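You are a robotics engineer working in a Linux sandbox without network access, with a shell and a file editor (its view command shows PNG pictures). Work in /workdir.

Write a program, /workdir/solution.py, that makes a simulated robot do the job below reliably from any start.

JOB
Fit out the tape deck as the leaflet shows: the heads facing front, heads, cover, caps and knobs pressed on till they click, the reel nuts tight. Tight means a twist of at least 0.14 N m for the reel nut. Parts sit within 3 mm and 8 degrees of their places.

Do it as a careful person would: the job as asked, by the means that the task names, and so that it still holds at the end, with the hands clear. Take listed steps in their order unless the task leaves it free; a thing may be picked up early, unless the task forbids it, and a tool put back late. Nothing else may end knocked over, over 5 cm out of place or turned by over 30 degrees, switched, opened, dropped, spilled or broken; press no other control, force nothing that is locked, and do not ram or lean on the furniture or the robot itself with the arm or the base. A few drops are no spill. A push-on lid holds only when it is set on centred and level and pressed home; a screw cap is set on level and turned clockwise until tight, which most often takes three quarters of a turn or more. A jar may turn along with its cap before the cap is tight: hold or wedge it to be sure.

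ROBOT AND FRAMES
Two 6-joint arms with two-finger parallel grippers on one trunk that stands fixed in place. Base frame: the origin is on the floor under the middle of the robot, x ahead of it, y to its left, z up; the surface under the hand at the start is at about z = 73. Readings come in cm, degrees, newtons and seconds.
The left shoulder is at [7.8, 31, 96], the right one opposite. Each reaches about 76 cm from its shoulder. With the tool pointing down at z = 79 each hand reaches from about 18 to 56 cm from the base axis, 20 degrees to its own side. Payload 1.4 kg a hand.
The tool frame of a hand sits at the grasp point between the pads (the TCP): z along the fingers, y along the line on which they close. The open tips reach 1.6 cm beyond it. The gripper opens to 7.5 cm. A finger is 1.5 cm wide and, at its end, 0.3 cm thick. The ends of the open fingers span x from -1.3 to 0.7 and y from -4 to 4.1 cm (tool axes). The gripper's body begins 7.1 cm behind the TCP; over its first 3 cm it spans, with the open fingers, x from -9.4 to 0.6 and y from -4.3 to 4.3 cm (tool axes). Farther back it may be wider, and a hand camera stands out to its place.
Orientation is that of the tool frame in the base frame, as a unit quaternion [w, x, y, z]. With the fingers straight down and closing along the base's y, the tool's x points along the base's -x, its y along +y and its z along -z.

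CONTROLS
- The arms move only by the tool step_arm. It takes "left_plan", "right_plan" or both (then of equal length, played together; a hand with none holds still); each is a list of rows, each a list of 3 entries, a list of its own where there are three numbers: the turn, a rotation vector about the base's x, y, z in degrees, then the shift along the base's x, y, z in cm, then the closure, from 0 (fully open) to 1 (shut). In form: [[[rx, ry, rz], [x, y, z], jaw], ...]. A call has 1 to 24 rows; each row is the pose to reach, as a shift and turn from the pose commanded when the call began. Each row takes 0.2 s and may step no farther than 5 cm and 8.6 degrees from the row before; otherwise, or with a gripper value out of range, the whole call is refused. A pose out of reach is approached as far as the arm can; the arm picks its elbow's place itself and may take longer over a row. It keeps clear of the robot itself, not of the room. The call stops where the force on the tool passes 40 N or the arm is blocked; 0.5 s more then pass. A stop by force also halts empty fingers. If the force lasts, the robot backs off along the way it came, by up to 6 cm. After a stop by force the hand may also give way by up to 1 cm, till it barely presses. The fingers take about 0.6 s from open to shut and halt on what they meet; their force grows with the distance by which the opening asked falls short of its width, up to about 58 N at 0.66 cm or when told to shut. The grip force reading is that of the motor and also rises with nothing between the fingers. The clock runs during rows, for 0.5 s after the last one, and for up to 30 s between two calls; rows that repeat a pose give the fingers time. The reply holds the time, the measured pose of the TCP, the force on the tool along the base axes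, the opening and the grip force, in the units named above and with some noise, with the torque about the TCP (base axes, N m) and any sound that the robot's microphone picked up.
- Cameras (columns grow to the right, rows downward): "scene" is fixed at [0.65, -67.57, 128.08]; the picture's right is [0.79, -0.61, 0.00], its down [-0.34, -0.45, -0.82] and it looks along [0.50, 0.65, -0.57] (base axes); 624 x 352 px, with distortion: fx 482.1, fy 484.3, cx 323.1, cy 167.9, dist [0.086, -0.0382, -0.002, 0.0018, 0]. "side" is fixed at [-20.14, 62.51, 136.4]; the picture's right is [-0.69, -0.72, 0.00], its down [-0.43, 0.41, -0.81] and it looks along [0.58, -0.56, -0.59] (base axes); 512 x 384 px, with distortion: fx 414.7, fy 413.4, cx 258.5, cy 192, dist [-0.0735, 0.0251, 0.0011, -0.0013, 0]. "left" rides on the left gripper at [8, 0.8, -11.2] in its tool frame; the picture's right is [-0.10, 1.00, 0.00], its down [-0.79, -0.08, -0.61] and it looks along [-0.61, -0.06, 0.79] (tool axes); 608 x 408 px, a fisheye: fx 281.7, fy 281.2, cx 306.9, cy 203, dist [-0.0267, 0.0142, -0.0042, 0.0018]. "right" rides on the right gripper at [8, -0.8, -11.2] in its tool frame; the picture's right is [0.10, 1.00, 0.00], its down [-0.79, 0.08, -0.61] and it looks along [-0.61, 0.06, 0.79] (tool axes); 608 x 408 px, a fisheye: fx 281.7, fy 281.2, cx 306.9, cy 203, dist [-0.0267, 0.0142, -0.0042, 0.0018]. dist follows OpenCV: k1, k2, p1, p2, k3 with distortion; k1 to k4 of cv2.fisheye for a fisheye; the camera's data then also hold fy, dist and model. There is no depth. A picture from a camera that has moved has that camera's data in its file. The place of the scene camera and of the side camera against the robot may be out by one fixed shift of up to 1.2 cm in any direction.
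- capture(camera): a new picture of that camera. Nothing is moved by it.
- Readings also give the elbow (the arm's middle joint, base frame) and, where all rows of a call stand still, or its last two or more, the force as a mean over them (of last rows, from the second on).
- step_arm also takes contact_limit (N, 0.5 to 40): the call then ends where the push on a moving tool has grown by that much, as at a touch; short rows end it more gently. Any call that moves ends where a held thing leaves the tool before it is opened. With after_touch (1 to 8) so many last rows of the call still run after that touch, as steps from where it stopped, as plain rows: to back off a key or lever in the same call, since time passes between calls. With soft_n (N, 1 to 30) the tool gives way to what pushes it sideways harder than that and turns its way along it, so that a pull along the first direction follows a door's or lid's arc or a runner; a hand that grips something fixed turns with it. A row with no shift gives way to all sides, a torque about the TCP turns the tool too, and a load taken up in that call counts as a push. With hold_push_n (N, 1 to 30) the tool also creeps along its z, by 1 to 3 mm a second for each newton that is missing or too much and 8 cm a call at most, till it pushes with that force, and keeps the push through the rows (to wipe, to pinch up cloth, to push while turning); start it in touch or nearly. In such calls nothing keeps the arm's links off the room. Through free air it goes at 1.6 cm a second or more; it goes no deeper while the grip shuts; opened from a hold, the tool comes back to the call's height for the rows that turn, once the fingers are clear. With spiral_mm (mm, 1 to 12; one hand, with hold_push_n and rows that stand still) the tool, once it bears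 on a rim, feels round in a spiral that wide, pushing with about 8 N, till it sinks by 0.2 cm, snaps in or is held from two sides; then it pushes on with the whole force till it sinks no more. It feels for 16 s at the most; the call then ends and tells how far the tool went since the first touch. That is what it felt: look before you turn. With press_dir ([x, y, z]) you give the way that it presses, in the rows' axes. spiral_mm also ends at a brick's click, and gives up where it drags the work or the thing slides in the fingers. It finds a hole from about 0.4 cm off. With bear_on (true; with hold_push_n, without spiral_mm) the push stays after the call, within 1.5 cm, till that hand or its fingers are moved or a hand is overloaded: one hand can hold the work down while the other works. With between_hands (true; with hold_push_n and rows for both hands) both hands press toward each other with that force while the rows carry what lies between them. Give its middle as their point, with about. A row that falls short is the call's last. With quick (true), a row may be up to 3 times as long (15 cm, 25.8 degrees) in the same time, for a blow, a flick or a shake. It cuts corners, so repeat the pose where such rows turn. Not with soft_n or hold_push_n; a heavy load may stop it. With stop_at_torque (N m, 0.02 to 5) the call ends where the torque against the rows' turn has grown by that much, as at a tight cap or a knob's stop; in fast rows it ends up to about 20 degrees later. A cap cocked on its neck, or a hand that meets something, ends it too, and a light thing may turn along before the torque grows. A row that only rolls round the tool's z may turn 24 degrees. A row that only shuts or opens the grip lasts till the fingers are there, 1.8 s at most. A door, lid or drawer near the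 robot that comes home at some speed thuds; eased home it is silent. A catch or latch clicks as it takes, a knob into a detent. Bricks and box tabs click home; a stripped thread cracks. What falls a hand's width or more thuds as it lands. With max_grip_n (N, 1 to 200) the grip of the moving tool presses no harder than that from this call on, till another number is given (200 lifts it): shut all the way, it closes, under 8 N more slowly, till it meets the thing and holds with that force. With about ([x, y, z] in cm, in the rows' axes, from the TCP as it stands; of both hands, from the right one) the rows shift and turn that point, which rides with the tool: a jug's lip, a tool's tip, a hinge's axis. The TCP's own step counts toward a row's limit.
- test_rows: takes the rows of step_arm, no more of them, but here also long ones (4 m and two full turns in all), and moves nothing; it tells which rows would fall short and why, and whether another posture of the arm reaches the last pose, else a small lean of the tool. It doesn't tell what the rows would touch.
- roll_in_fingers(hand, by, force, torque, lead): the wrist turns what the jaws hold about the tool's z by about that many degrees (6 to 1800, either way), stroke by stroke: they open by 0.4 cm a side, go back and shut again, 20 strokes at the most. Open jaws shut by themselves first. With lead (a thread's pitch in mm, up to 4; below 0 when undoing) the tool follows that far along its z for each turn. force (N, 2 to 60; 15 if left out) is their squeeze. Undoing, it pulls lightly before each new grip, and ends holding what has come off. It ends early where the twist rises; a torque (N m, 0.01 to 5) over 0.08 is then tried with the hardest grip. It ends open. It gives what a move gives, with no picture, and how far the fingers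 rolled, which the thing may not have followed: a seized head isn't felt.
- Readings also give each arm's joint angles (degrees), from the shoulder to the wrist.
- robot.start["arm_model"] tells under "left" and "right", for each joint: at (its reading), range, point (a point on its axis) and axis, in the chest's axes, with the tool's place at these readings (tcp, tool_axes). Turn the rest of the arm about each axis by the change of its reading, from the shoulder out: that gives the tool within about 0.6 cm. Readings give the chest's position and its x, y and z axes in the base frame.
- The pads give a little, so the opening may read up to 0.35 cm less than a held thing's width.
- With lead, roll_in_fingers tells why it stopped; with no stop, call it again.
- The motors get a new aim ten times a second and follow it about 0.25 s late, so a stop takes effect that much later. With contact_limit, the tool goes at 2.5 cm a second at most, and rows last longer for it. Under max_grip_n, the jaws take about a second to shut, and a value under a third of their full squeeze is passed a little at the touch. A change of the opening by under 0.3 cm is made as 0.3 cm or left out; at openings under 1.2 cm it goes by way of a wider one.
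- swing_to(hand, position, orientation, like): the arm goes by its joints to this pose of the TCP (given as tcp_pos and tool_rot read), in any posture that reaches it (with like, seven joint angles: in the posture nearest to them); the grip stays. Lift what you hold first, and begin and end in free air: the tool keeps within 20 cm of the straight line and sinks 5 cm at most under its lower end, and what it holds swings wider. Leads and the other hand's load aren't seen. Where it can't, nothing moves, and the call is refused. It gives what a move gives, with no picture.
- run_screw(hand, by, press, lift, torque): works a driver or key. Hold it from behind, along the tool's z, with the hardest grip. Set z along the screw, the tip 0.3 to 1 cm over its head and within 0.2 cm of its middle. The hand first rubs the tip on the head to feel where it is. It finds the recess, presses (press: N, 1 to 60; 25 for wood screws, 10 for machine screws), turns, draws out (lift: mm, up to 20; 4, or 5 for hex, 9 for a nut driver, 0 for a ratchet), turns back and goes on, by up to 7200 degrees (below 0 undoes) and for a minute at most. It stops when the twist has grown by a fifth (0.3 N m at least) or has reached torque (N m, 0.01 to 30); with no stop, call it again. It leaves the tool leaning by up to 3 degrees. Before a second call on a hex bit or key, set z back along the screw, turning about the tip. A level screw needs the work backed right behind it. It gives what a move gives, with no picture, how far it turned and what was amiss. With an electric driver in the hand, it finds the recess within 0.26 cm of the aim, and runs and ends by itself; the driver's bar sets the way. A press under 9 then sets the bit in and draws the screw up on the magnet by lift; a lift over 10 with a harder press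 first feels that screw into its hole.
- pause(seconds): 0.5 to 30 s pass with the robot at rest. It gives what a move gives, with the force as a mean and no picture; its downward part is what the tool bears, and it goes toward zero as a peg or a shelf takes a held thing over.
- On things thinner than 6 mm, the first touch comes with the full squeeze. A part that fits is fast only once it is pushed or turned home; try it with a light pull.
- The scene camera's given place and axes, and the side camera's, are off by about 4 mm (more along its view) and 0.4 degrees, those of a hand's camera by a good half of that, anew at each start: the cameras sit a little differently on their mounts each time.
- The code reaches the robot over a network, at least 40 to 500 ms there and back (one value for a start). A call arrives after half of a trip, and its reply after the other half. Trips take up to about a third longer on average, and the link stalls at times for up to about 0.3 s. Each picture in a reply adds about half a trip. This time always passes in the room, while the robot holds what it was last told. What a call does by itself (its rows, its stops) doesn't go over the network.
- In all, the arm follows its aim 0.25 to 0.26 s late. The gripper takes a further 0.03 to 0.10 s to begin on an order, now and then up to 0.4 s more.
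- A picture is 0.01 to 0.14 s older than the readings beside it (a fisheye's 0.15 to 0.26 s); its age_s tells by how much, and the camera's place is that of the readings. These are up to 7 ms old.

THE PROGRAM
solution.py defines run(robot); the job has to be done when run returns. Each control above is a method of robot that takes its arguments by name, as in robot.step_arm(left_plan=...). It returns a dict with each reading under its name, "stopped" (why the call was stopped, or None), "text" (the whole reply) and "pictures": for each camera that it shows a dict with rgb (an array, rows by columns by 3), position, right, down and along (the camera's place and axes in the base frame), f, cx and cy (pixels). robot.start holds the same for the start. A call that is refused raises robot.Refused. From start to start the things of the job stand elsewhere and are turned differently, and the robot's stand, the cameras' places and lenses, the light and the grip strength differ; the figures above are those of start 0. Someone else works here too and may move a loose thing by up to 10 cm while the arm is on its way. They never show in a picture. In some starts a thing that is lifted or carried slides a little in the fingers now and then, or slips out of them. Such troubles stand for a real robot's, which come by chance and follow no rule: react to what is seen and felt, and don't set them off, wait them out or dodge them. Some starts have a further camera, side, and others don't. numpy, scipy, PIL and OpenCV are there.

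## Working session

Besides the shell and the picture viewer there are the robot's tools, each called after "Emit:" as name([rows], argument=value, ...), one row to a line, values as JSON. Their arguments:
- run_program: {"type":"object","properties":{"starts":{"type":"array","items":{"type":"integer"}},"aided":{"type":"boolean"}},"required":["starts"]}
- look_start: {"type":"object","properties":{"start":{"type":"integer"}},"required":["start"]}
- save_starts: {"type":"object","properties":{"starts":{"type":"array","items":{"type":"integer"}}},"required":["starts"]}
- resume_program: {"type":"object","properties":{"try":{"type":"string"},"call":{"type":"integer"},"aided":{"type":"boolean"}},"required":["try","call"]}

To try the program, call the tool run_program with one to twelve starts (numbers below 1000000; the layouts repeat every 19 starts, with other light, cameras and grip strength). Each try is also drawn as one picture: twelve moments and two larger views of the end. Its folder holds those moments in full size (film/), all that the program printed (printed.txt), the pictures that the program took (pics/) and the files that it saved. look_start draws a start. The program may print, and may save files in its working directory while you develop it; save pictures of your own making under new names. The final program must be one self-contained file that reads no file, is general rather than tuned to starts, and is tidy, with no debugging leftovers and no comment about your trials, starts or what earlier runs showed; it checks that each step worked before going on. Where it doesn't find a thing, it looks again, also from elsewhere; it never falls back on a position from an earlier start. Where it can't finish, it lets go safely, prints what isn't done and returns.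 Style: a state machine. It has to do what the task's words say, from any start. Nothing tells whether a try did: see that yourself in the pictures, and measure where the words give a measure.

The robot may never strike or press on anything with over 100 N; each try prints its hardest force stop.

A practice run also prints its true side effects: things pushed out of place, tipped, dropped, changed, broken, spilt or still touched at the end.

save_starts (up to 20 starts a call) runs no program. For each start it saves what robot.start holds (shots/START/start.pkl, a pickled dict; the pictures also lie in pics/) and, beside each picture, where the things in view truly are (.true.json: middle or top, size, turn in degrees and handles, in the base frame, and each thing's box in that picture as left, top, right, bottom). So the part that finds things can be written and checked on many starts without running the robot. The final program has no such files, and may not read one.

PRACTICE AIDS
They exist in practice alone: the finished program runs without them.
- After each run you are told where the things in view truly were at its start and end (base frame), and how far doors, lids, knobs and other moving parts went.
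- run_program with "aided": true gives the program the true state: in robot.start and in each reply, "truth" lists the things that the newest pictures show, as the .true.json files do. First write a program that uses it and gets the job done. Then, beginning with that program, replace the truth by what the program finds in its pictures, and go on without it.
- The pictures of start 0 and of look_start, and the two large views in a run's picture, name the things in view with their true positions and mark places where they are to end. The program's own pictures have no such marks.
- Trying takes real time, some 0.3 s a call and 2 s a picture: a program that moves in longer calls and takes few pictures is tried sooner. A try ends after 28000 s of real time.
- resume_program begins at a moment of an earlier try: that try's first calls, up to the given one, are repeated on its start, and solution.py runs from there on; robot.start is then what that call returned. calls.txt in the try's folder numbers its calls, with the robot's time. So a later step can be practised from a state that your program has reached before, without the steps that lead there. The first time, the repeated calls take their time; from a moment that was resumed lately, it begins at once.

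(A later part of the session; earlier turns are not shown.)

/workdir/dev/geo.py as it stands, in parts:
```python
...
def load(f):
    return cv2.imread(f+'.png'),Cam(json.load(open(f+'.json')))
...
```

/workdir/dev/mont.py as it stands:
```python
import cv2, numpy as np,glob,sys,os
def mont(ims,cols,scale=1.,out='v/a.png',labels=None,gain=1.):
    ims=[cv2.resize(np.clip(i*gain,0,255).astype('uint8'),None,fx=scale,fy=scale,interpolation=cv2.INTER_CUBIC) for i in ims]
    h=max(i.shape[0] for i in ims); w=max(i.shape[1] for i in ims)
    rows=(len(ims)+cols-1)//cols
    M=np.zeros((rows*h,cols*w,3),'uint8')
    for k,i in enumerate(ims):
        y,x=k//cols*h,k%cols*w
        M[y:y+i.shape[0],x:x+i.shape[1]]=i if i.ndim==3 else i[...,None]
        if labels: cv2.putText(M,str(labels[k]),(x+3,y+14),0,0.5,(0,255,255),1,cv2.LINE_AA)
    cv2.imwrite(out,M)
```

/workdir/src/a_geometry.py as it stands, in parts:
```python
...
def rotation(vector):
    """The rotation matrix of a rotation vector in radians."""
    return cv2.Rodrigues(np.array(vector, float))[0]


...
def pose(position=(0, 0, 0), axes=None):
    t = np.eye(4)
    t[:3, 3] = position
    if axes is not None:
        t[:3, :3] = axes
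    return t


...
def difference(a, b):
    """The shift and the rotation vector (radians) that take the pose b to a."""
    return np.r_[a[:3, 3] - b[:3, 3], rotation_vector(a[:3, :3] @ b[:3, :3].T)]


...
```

View /workdir/v/a.png

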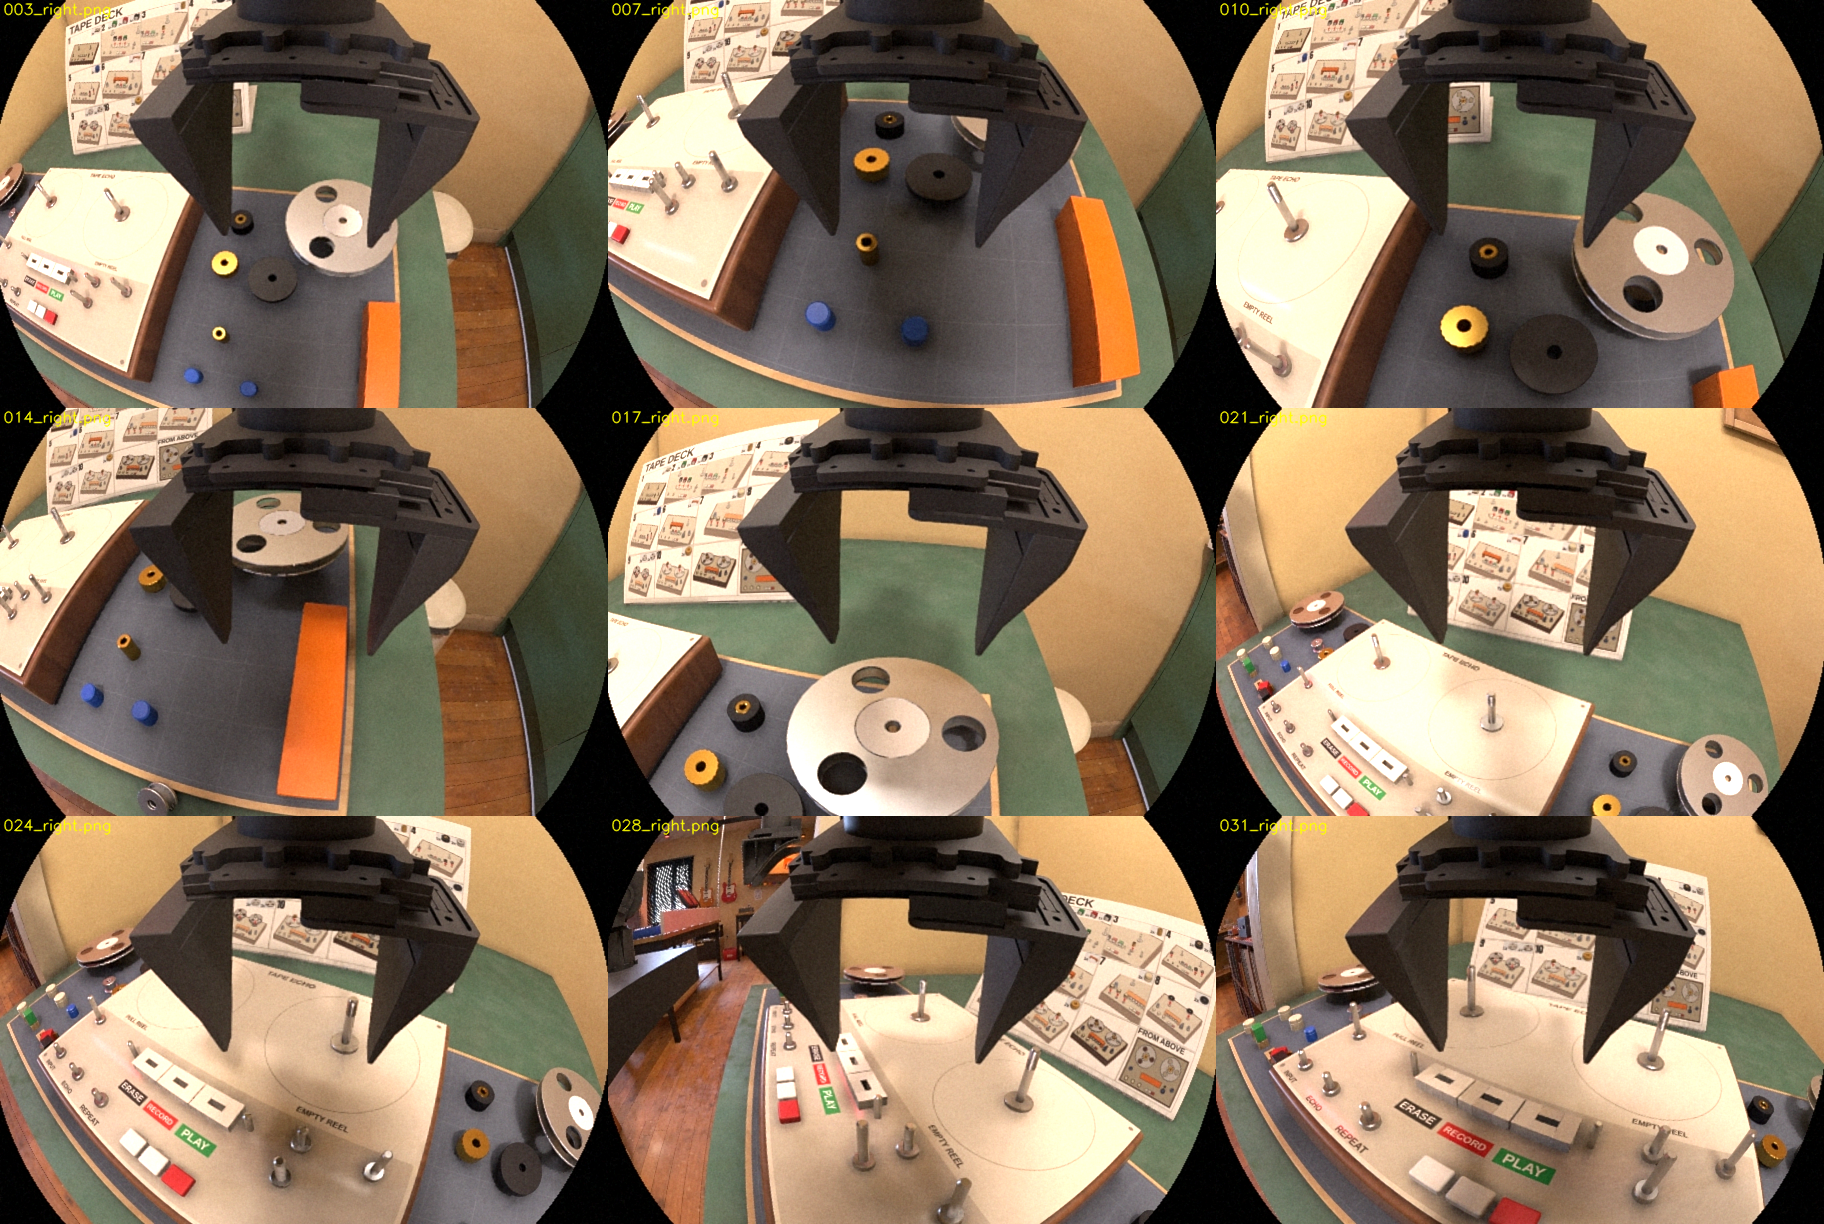

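View /workdir/v/b.png

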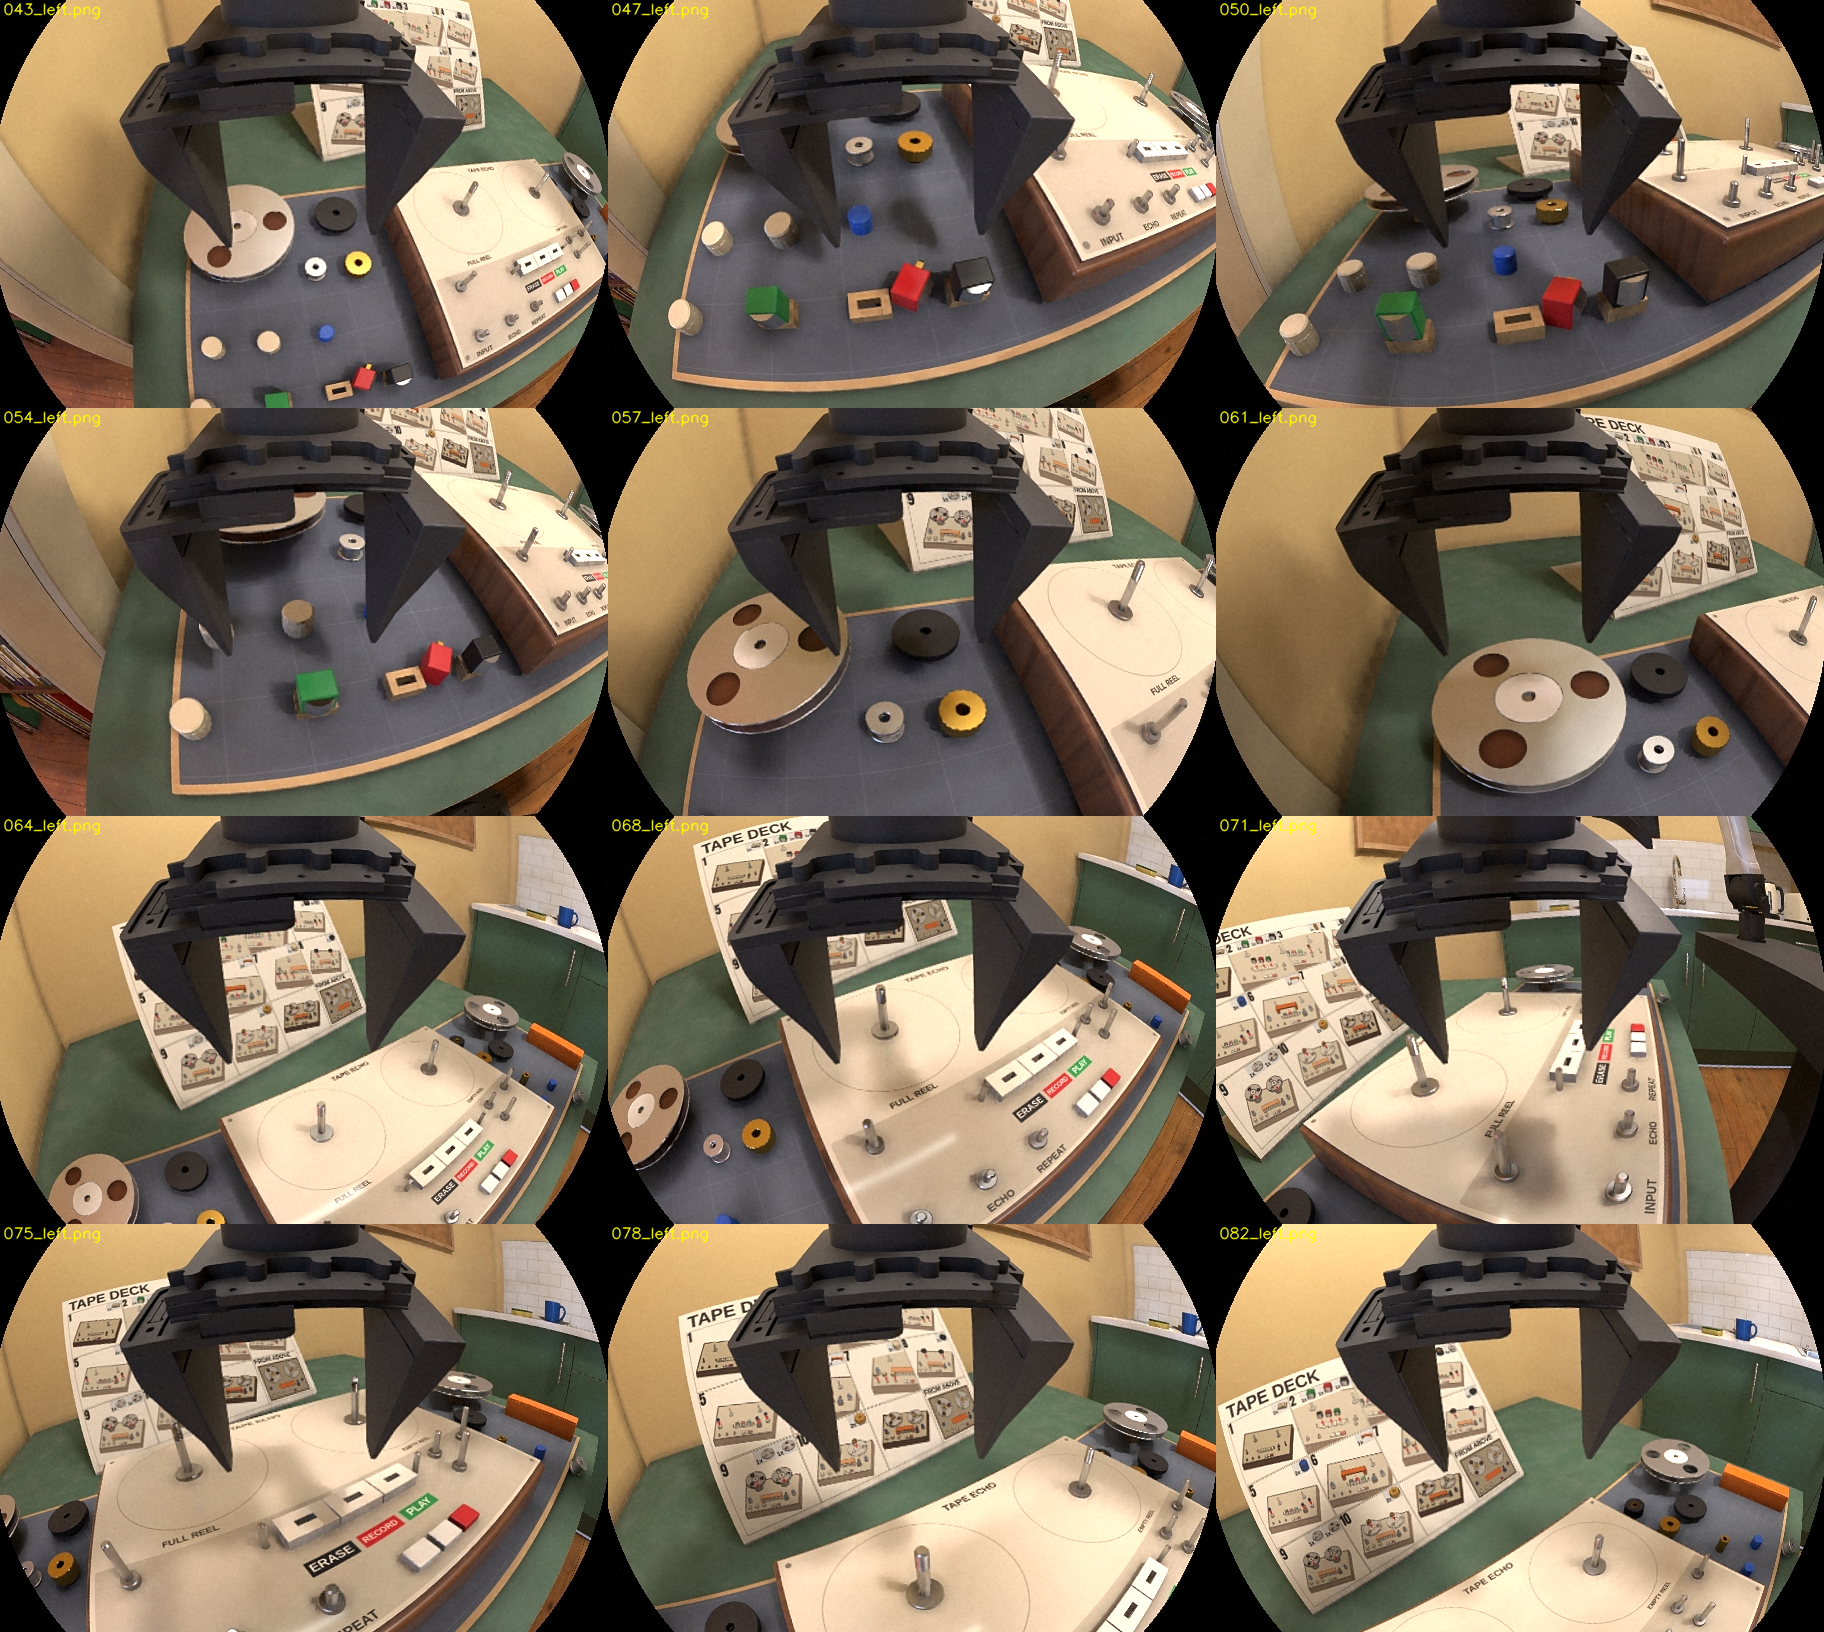

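```bash
cd /workdir; cat > dev/km3.py <<'E'
import sys; sys.path.insert(0,'dev')
from km import *
out=pickle.load(open('dev/km2.pkl','rb'))
for side,(K,mount,data) in out.items():
    qp=K.q0; D=[]
    for d in data:
        d['s']=np.sign(d['q']-qp); qp=d['q']
        C=np.linalg.inv(d['H']+1e-6*np.eye(6)); d['sd']=np.sqrt(np.diag(C))
        if d['n']>120 and d['n']>.6*d['N']: D.append(d)
    print(side,len(D),len(data),np.median([d['sd'] for d in D],0)*[1,1,1,57,57,57])
    names=['comp','back','sgn','base','scale','sin']
    for use in ([],['comp'],['comp','base'],['comp','base','back'],['comp','base','sgn'],['comp','base','scale'],['comp','base','sgn','back','scale'],['base','sgn']):
        u={n:float(n in use) for n in names}
        def res(x):
            r=[]
            B=pose(u['base']*x[30:33],rotation(u['base']*np.radians(x[33:36])))
            for d in D:
                q=d['q'];t=d['tau']
                P,R=K.fk(q+x[:6]+u['comp']*x[6:12]*t+u['back']*x[12:18]*d['s']+u['sgn']*x[24:30]*np.tanh(t/.05)+u['scale']*x[36:42]*(q-K.q0)/100)
                r.append(difference(B@pose(P,R)@mount@pose(x[18:21],rotation(np.radians(x[21:24]))),d['T'])*[1,1,1,57.3/3,57.3/3,57.3/3])
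            return np.r_[np.ravel(r),x*.02*np.r_[[1/3]*6,[1]*6,[1]*6,[3]*6,[1]*18]]
        s=least_squares(res,np.zeros(42),loss='soft_l1',f_scale=.2); r=s.fun[:-42].reshape(-1,6)*[1,1,1,3,3,3]
        print(side,use,'rms',np.sqrt((r**2).mean(0)).round(3),'med',np.median(abs(r),0).round(3))
        if len(use)>2: print(s.x.round(2).reshape(-1,6))
E
time python dev/km3.py
```

```text
right 58 58 [0.02477046 0.02098742 0.02233367 0.03626603 0.0490818  0.03229578]
right [] rms [0.093 0.13  0.118 0.312 0.256 0.188] med [0.071 0.088 0.063 0.193 0.107 0.143]
right ['comp'] rms [0.087 0.127 0.092 0.308 0.211 0.193] med [0.067 0.085 0.05  0.239 0.136 0.152]
right ['comp', 'base'] rms [0.044 0.06  0.03  0.06  0.099 0.103] med [0.025 0.042 0.02  0.041 0.069 0.069]
right ['comp', 'base', 'back'] rms [0.042 0.054 0.03  0.061 0.095 0.095] med [0.022 0.037 0.018 0.037 0.058 0.065]
[[-0.57  0.44 -0.43 -0.79  0.01 -1.49]
 [ 0.    0.05  0.09  0.45  0.75  0.17]
 [-0.05 -0.01 -0.01  0.   -0.03 -0.02]
 [-0.2   0.02  0.06 -0.01  0.03  0.06]
 [-0.    0.    0.    0.    0.    0.  ]
 [ 1.35 -0.02 -0.27 -0.02 -1.25  0.63]
 [ 0.    0.    0.    0.    0.    0.  ]]
right ['comp', 'base', 'sgn'] rms [0.042 0.062 0.03  0.048 0.081 0.104] med [0.021 0.041 0.021 0.031 0.057 0.071]
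[[-0.57  0.34 -0.16 -0.9   0.02 -1.5 ]
 [ 0.    0.05  0.07  0.3   0.68  0.02]
 [-0.   -0.    0.   -0.    0.   -0.  ]
 [-0.2   0.01  0.08 -0.04  0.03  0.05]
 [-0.    0.04 -0.02  0.13  0.05 -0.01]
 [ 1.35 -0.02 -0.23 -0.02 -1.23  0.63]
 [ 0.    0.    0.    0.    0.    0.  ]]
right ['comp', 'base', 'scale'] rms [0.042 0.058 0.03  0.061 0.084 0.106] med [0.023 0.039 0.018 0.038 0.065 0.07 ]
[[-0.58  1.32 -0.72 -1.23  0.   -1.51]
 [-0.   -0.06  0.22  0.45  1.79  0.09]
 [-0.    0.    0.   -0.   -0.    0.  ]
 [-0.2   0.01  0.07  0.01  0.03  0.06]
 [-0.    0.    0.    0.   -0.    0.  ]
 [ 1.36 -0.02 -0.04 -0.02 -1.26  0.64]
 [-0.18  0.87 -0.23  0.2   0.87 -0.01]]
right ['comp', 'base', 'sgn', 'back', 'scale'] rms [0.039 0.053 0.03  0.048 0.07  0.096] med [0.022 0.036 0.016 0.025 0.048 0.068]
[[-0.56  1.13 -0.58 -1.32  0.01 -1.49]
 [-0.   -0.05  0.2   0.12  1.1   0.01]
 [-0.05 -0.    0.    0.01 -0.03 -0.03]
 [-0.21  0.03  0.06 -0.01  0.03  0.06]
 [ 0.    0.13 -0.06  0.14  0.05 -0.04]
 [ 1.35 -0.04 -0.06 -0.02 -1.25  0.63]
 [-0.08  0.67 -0.29 -0.18  0.45 -0.  ]]
right ['base', 'sgn'] rms [0.047 0.07  0.04  0.082 0.097 0.105] med [0.026 0.049 0.021 0.052 0.072 0.077]
left 59 60 [0.01630101 0.0182348  0.01814885 0.03170045 0.041788   0.02791226]
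left [] rms [0.263 0.125 0.148 0.246 0.291 0.226] med [0.081 0.084 0.116 0.168 0.187 0.14 ]
left ['comp'] rms [0.257 0.128 0.091 0.271 0.229 0.182] med [0.074 0.087 0.061 0.196 0.17  0.103]
left ['comp', 'base'] rms [0.254 0.08  0.058 0.116 0.186 0.169] med [0.045 0.066 0.037 0.068 0.071 0.097]
left ['comp', 'base', 'back'] rms [0.25  0.078 0.058 0.118 0.195 0.172] med [0.039 0.065 0.039 0.074 0.073 0.091]
[[-0.42 -0.42 -0.6  -2.47 -0.69 -4.59]
 [ 0.    0.04  0.34  0.18  1.4   0.92]
 [ 0.01  0.   -0.02 -0.01 -0.06 -0.01]
 [-0.05 -0.04 -0.01 -0.27  0.06  0.13]
 [ 0.    0.    0.    0.   -0.   -0.  ]
 [ 0.33 -0.22  0.38  0.02 -0.52 -0.15]
 [ 0.    0.    0.    0.    0.    0.  ]]
left ['comp', 'base', 'sgn'] rms [0.251 0.079 0.058 0.119 0.19  0.171] med [0.041 0.063 0.036 0.072 0.071 0.095]
[[-0.46 -0.36 -0.59 -2.47 -0.67 -4.58]
 [-0.    0.05  0.34  0.08  1.34  0.01]
 [ 0.   -0.    0.    0.   -0.   -0.  ]
 [-0.05 -0.04 -0.01 -0.27  0.04  0.12]
 [-0.   -0.04 -0.07  0.1   0.05  0.1 ]
 [ 0.39 -0.26  0.38 -0.   -0.57 -0.18]
 [ 0.    0.    0.    0.    0.    0.  ]]
left ['comp', 'base', 'scale'] rms [0.235 0.083 0.057 0.104 0.161 0.183] med [0.035 0.065 0.037 0.06  0.057 0.094]
[[-0.31  0.88 -1.71 -2.45 -0.75 -4.52]
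 [ 0.   -0.15  0.51 -0.34  0.14  0.01]
 [-0.   -0.   -0.   -0.    0.   -0.  ]
 [-0.06 -0.07 -0.01 -0.29  0.07  0.14]
 [ 0.    0.    0.    0.   -0.   -0.  ]
 [ 0.36 -0.18  0.34  0.04 -0.56 -0.17]
 [-0.36  2.2  -0.38 -1.16 -1.43 -0.23]]
left ['comp', 'base', 'sgn', 'back', 'scale'] rms [0.228 0.08  0.058 0.11  0.169 0.193] med [0.035 0.059 0.038 0.05  0.044 0.103]
[[-0.27  0.73 -1.69 -2.45 -0.73 -4.52]
 [-0.   -0.15  0.53 -0.53  0.16 -0.02]
 [ 0.03  0.01  0.   -0.01 -0.04  0.01]
 [-0.06 -0.06 -0.01 -0.26  0.06  0.13]
 [-0.    0.08 -0.19  0.08  0.04 -0.01]
 [ 0.29 -0.18  0.32  0.05 -0.51 -0.14]
 [-0.39  2.16 -0.39 -1.3  -1.05 -0.25]]
left ['base', 'sgn'] rms [0.269 0.076 0.069 0.13  0.213 0.19 ] med [0.055 0.053 0.038 0.071 0.092 0.099]
real	1m46.249s
user	1m58.445s
sys	0m0.159s
```

```bash
cd /workdir
python - <<'E'
import json,glob,numpy as np,pickle
for s in range(19):
    T={}
    for f in glob.glob(f'shots/{s}/pics/*.true.json'):
        for t in json.load(open(f))['things']: T[(t['name'],tuple(t['centre']))]=t
    T=list(T.values()); d=[t for t in T if t['name']=='tape deck'][0]
    c=np.array(d['centre'][:2]); a=np.radians(d['yaw']); R=np.array([[np.cos(a),-np.sin(a)],[np.sin(a),np.cos(a)]])
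    L=np.array([6,30]);Rr=np.array([6,-30])
    f=lambda p,b:int(np.linalg.norm(c+R@p-b))
    print(s,d['centre'],d['yaw'],'| heads L',f([-3.4,-5.2],L),f([3.4,-5.2],L),'cover R',f([0,-5.2],Rr),'cap R',f([9.2,-4.6],Rr),'guide',f([-14,-4.5],L),f([14,-4.5],Rr),'knob',f([-5,-10],L),'spL',f([-8.5,5],L),f([-8.5,5],Rr),'spR',f([8.5,5],Rr),f([8.5,5],L),'|',' '.join('%s%d'%(t['name'].split()[-1][:3],min(np.linalg.norm(t['centre'][:2]-L),np.linalg.norm(t['centre'][:2]-Rr))) for t in T if t is not d))
E
```

```text
0 [44.4, 7.7, 78.7] -90.0 | heads L 38 41 cover R 50 cap R 44 guide 34 41 knob 33 spL 45 63 spR 52 53 | tab48 ree48 tab40 ree46 rol41 rol22 rol49 sle35 nut40 nut43 cap34 cap31 cap29 kno35 kno38
1 [49.4, 7.7, 78.7] -90.0 | heads L 42 46 cover R 53 cap R 48 guide 39 45 knob 37 spL 50 66 spR 56 57 | tab53 ree53 tab39 ree51 rol30 rol32 rol42 sle32 nut45 nut48 cap37 cap36 cap34 kno38 kno42
2 [44.4, 7.7, 78.7] -90.0 | heads L 38 41 cover R 50 cap R 44 guide 34 41 knob 33 spL 45 63 spR 52 53 | tab48 ree48 tab52 ree46 rol21 rol37 rol30 sle39 nut41 nut43 cap32 cap32 cap29 kno35 kno38
3 [54.4, -7.3, 78.7] -90.0 | heads L 54 59 cover R 48 cap R 45 guide 49 44 knob 50 spL 60 61 spR 55 70 | tab60 ree56 tab58 ree57 rol42 rol34 rol43 sle47 nut52 nut50 cap44 cap37 cap38 kno44 kno43
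4 [54.4, 7.7, 78.7] -90.0 | heads L 47 50 cover R 57 cap R 52 guide 44 49 knob 42 spL 55 70 spR 60 61 | tab60 ree57 tab60 ree56 rol43 rol46 rol33 sle48 nut49 nut53 cap43 cap40 cap40 kno45 kno47
5 [54.4, -2.3, 78.7] -90.0 | heads L 51 56 cover R 51 cap R 47 guide 47 45 knob 47 spL 58 64 spR 56 67 | tab59 ree56 tab58 ree56 rol35 rol32 rol32 sle49 nut51 nut51 cap44 cap36 cap37 kno43 kno44
6 [44.4, 7.7, 78.7] -90.0 | heads L 38 41 cover R 50 cap R 44 guide 34 41 knob 33 spL 45 63 spR 52 53 | tab48 ree48 tab49 ree46 rol40 rol22 rol38 sle27 nut40 nut43 cap36 cap31 cap30 kno36 kno40
7 [54.4, -7.3, 78.7] -90.0 | heads L 54 59 cover R 48 cap R 45 guide 49 44 knob 50 spL 60 61 spR 55 70 | tab58 ree56 tab60 ree57 rol30 rol43 rol37 sle42 nut52 nut50 cap42 cap37 cap38 kno44 kno42
8 [38.9, 6.6, 78.7] 1.0 | heads L 41 46 cover R 45 cap R 53 guide 33 57 knob 43 spL 30 48 spR 58 45 | tab45 ree43 tab45 ree41 rol39 rol31 rol33 sle38 nut35 nut38 cap29 cap27 cap24 kno31 kno33
9 [54.4, -7.3, 78.7] -90.0 | heads L 54 59 cover R 48 cap R 45 guide 49 44 knob 50 spL 60 61 spR 55 70 | tab60 ree56 tab58 ree57 rol31 rol40 rol48 sle35 nut52 nut50 cap43 cap37 cap38 kno44 kno43
10 [47.4, -1.8, 78.7] -90.0 | heads L 46 50 cover R 45 cap R 41 guide 40 39 knob 41 spL 51 59 spR 50 61 | tab52 ree49 tab53 ree49 rol41 rol43 rol32 sle39 nut45 nut43 cap37 cap31 cap31 kno35 kno36
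11 [49.4, 12.7, 78.7] -90.0 | heads L 40 43 cover R 57 cap R 51 guide 39 48 knob 35 spL 49 70 spR 59 54 | tab53 ree54 tab56 ree51 rol46 rol38 rol45 sle31 nut44 nut48 cap40 cap38 cap36 kno42 kno45
12 [38.8, 0.5, 78.7] 177.0 | heads L 43 38 cover R 48 cap R 42 guide 53 40 knob 43 spL 53 48 spR 35 41 | tab45 ree42 tab45 ree41 rol28 rol36 rol31 sle20 nut36 nut37 cap28 cap25 cap21 kno29 kno30
13 [44.4, 7.7, 78.7] -90.0 | heads L 38 41 cover R 50 cap R 44 guide 34 41 knob 33 spL 45 63 spR 52 53 | tab47 ree48 tab35 ree46 rol32 rol35 rol43 sle26 nut40 nut43 cap34 cap31 cap28 kno35 kno38
14 [44.4, 7.7, 78.7] -90.0 | heads L 38 41 cover R 50 cap R 44 guide 34 41 knob 33 spL 45 63 spR 52 53 | tab48 ree48 tab50 ree46 rol28 rol35 rol32 sle40 nut40 nut43 cap33 cap31 cap27 kno35 kno38
15 [54.4, 12.7, 78.7] -90.0 | heads L 45 47 cover R 60 cap R 55 guide 44 52 knob 40 spL 54 73 spR 63 59 | tab58 ree59 tab60 ree56 rol34 rol37 rol41 sle47 nut51 nut54 cap45 cap42 cap40 kno46 kno49
16 [54.4, -2.3, 78.7] -90.0 | heads L 51 56 cover R 51 cap R 47 guide 47 45 knob 47 spL 58 64 spR 56 67 | tab59 ree56 tab60 ree56 rol30 rol37 rol32 sle43 nut51 nut51 cap46 cap38 cap38 kno45 kno44
17 [59.4, 2.7, 78.7] -90.0 | heads L 53 57 cover R 58 cap R 54 guide 50 52 knob 48 spL 61 71 spR 63 68 | tab64 ree61 tab64 ree61 rol39 rol35 rol43 sle39 nut56 nut54 cap48 cap43 cap42 kno49 kno50
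18 [49.4, 12.7, 78.7] -90.0 | heads L 40 43 cover R 57 cap R 51 guide 39 48 knob 35 spL 49 70 spR 59 54 | tab53 ree54 tab56 ree51 rol34 rol25 rol51 sle46 nut47 nut50 cap40 cap38 cap35 kno42 kno44
```

```bash
cd /workdir; python - <<'E'
import sys; sys.path.insert(0,'dev')
from mont import *
ims=[cv2.imread(f'shots/{s}/pics/000_scene.png') for s in range(1,19,2)]
mont(ims,3,1,'v/a.png',list(range(1,19,2)),1.2)
E
```

```text
(no output)
```

View /workdir/v/a.png

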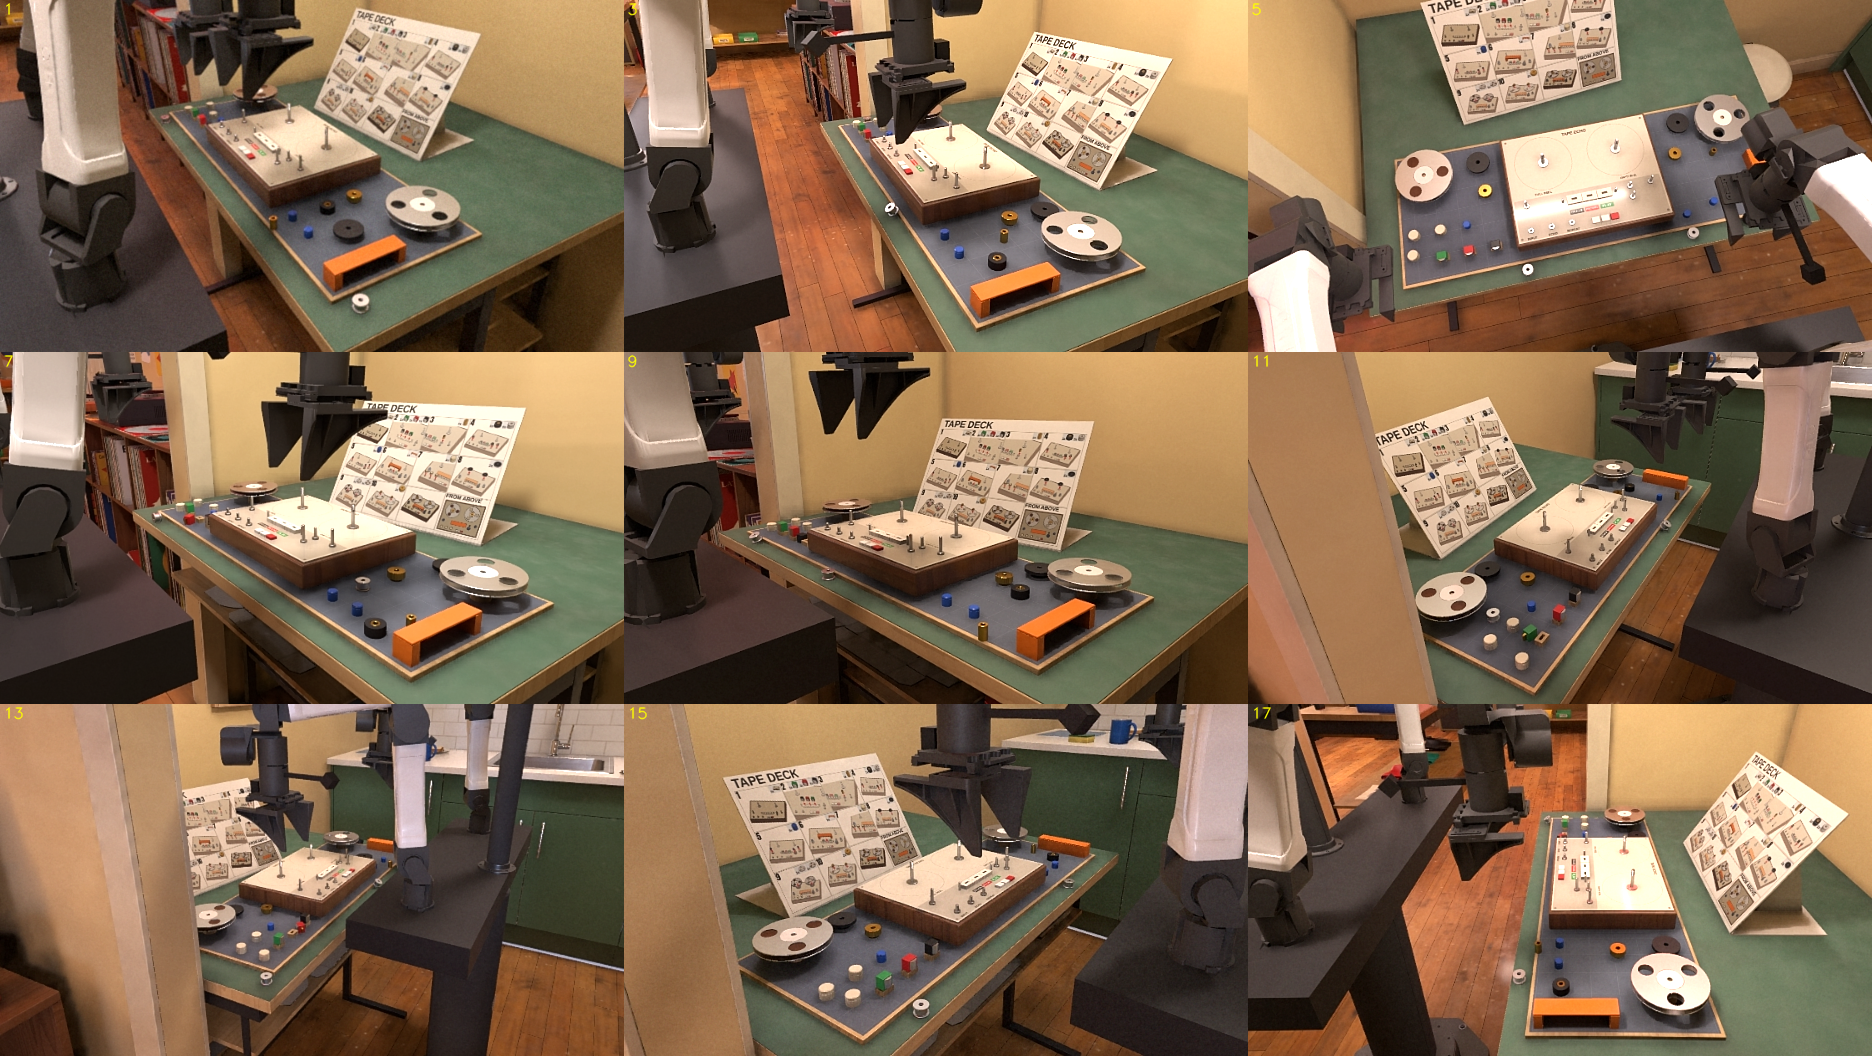

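```bash
cd /workdir; cat runs/007_start12/solution.py; python - <<'E'
import sys; sys.path.insert(0,'dev')
from mont import *
import pickle
ims=[];lab=[]
for d in ('007_start12','007_start17','006_start7'):
    st,log=pickle.load(open(f'runs/{d}/log.pkl','rb'))
    for side,o,c in log:
        ims.append(c['pictures'][side]['rgb'][::-1,::-1,::-1]); lab.append(side+str(np.round(o[side+'_tcp_pos'])))
mont(ims,4,.75,'v/a.png',lab,1.2)
E
```

```text
import sys; sys.path.insert(0,'/workdir/dev')
from geo import *; from base import *
import json
def run(robot):
    T={t['name']:t for t in robot.start['truth']}
    c=np.array(T['tape deck']['centre']); c[2]=0
    if 'full tape reel' in T: c[:2]=np.array(T['full tape reel']['centre'][:2])-[8,35.5]
    log=[]
    for side,sg in (('right',-1),('left',1)):
        A=Arm(robot,side); K=Kin(robot.start['arm_model'][side],np.array(robot.start['chest position']))
        home=(A.p.copy(),A.R.copy())
        if side=='right': V=[([-6,-32,93],10),([-10,-28,83],20),([8,-28,86],35),([-2,-10,93],35)]
        else: V=[([-6,32,93],10),([-10,33,81],25),([8,28,86],35),([-2,10,93],35)]
        for p,tilt in V:
            p=c+p
            yaw=np.degrees(np.arctan2(p[1]-30*sg,p[0]-6))
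            for tilt in range(tilt,60,5):
                R=rv([0,0,yaw])@rv([0,-tilt,0])@DOWN
                q,e=K.ik(np.array(p,float),R)
                if e<0.05 and q[2]>25 and q[3]<84: break
            else:
                print('skip',p); continue
            o=A.go(p,R); pic=robot.capture(camera=side)
            log.append((side,{k:v for k,v in o.items() if k!='pictures'},pic))
        A.go(*home)
    pickle.dump((robot.start,log),open('log.pkl','wb'))
import builtins
builtins.print=lambda *a,**k:None
```

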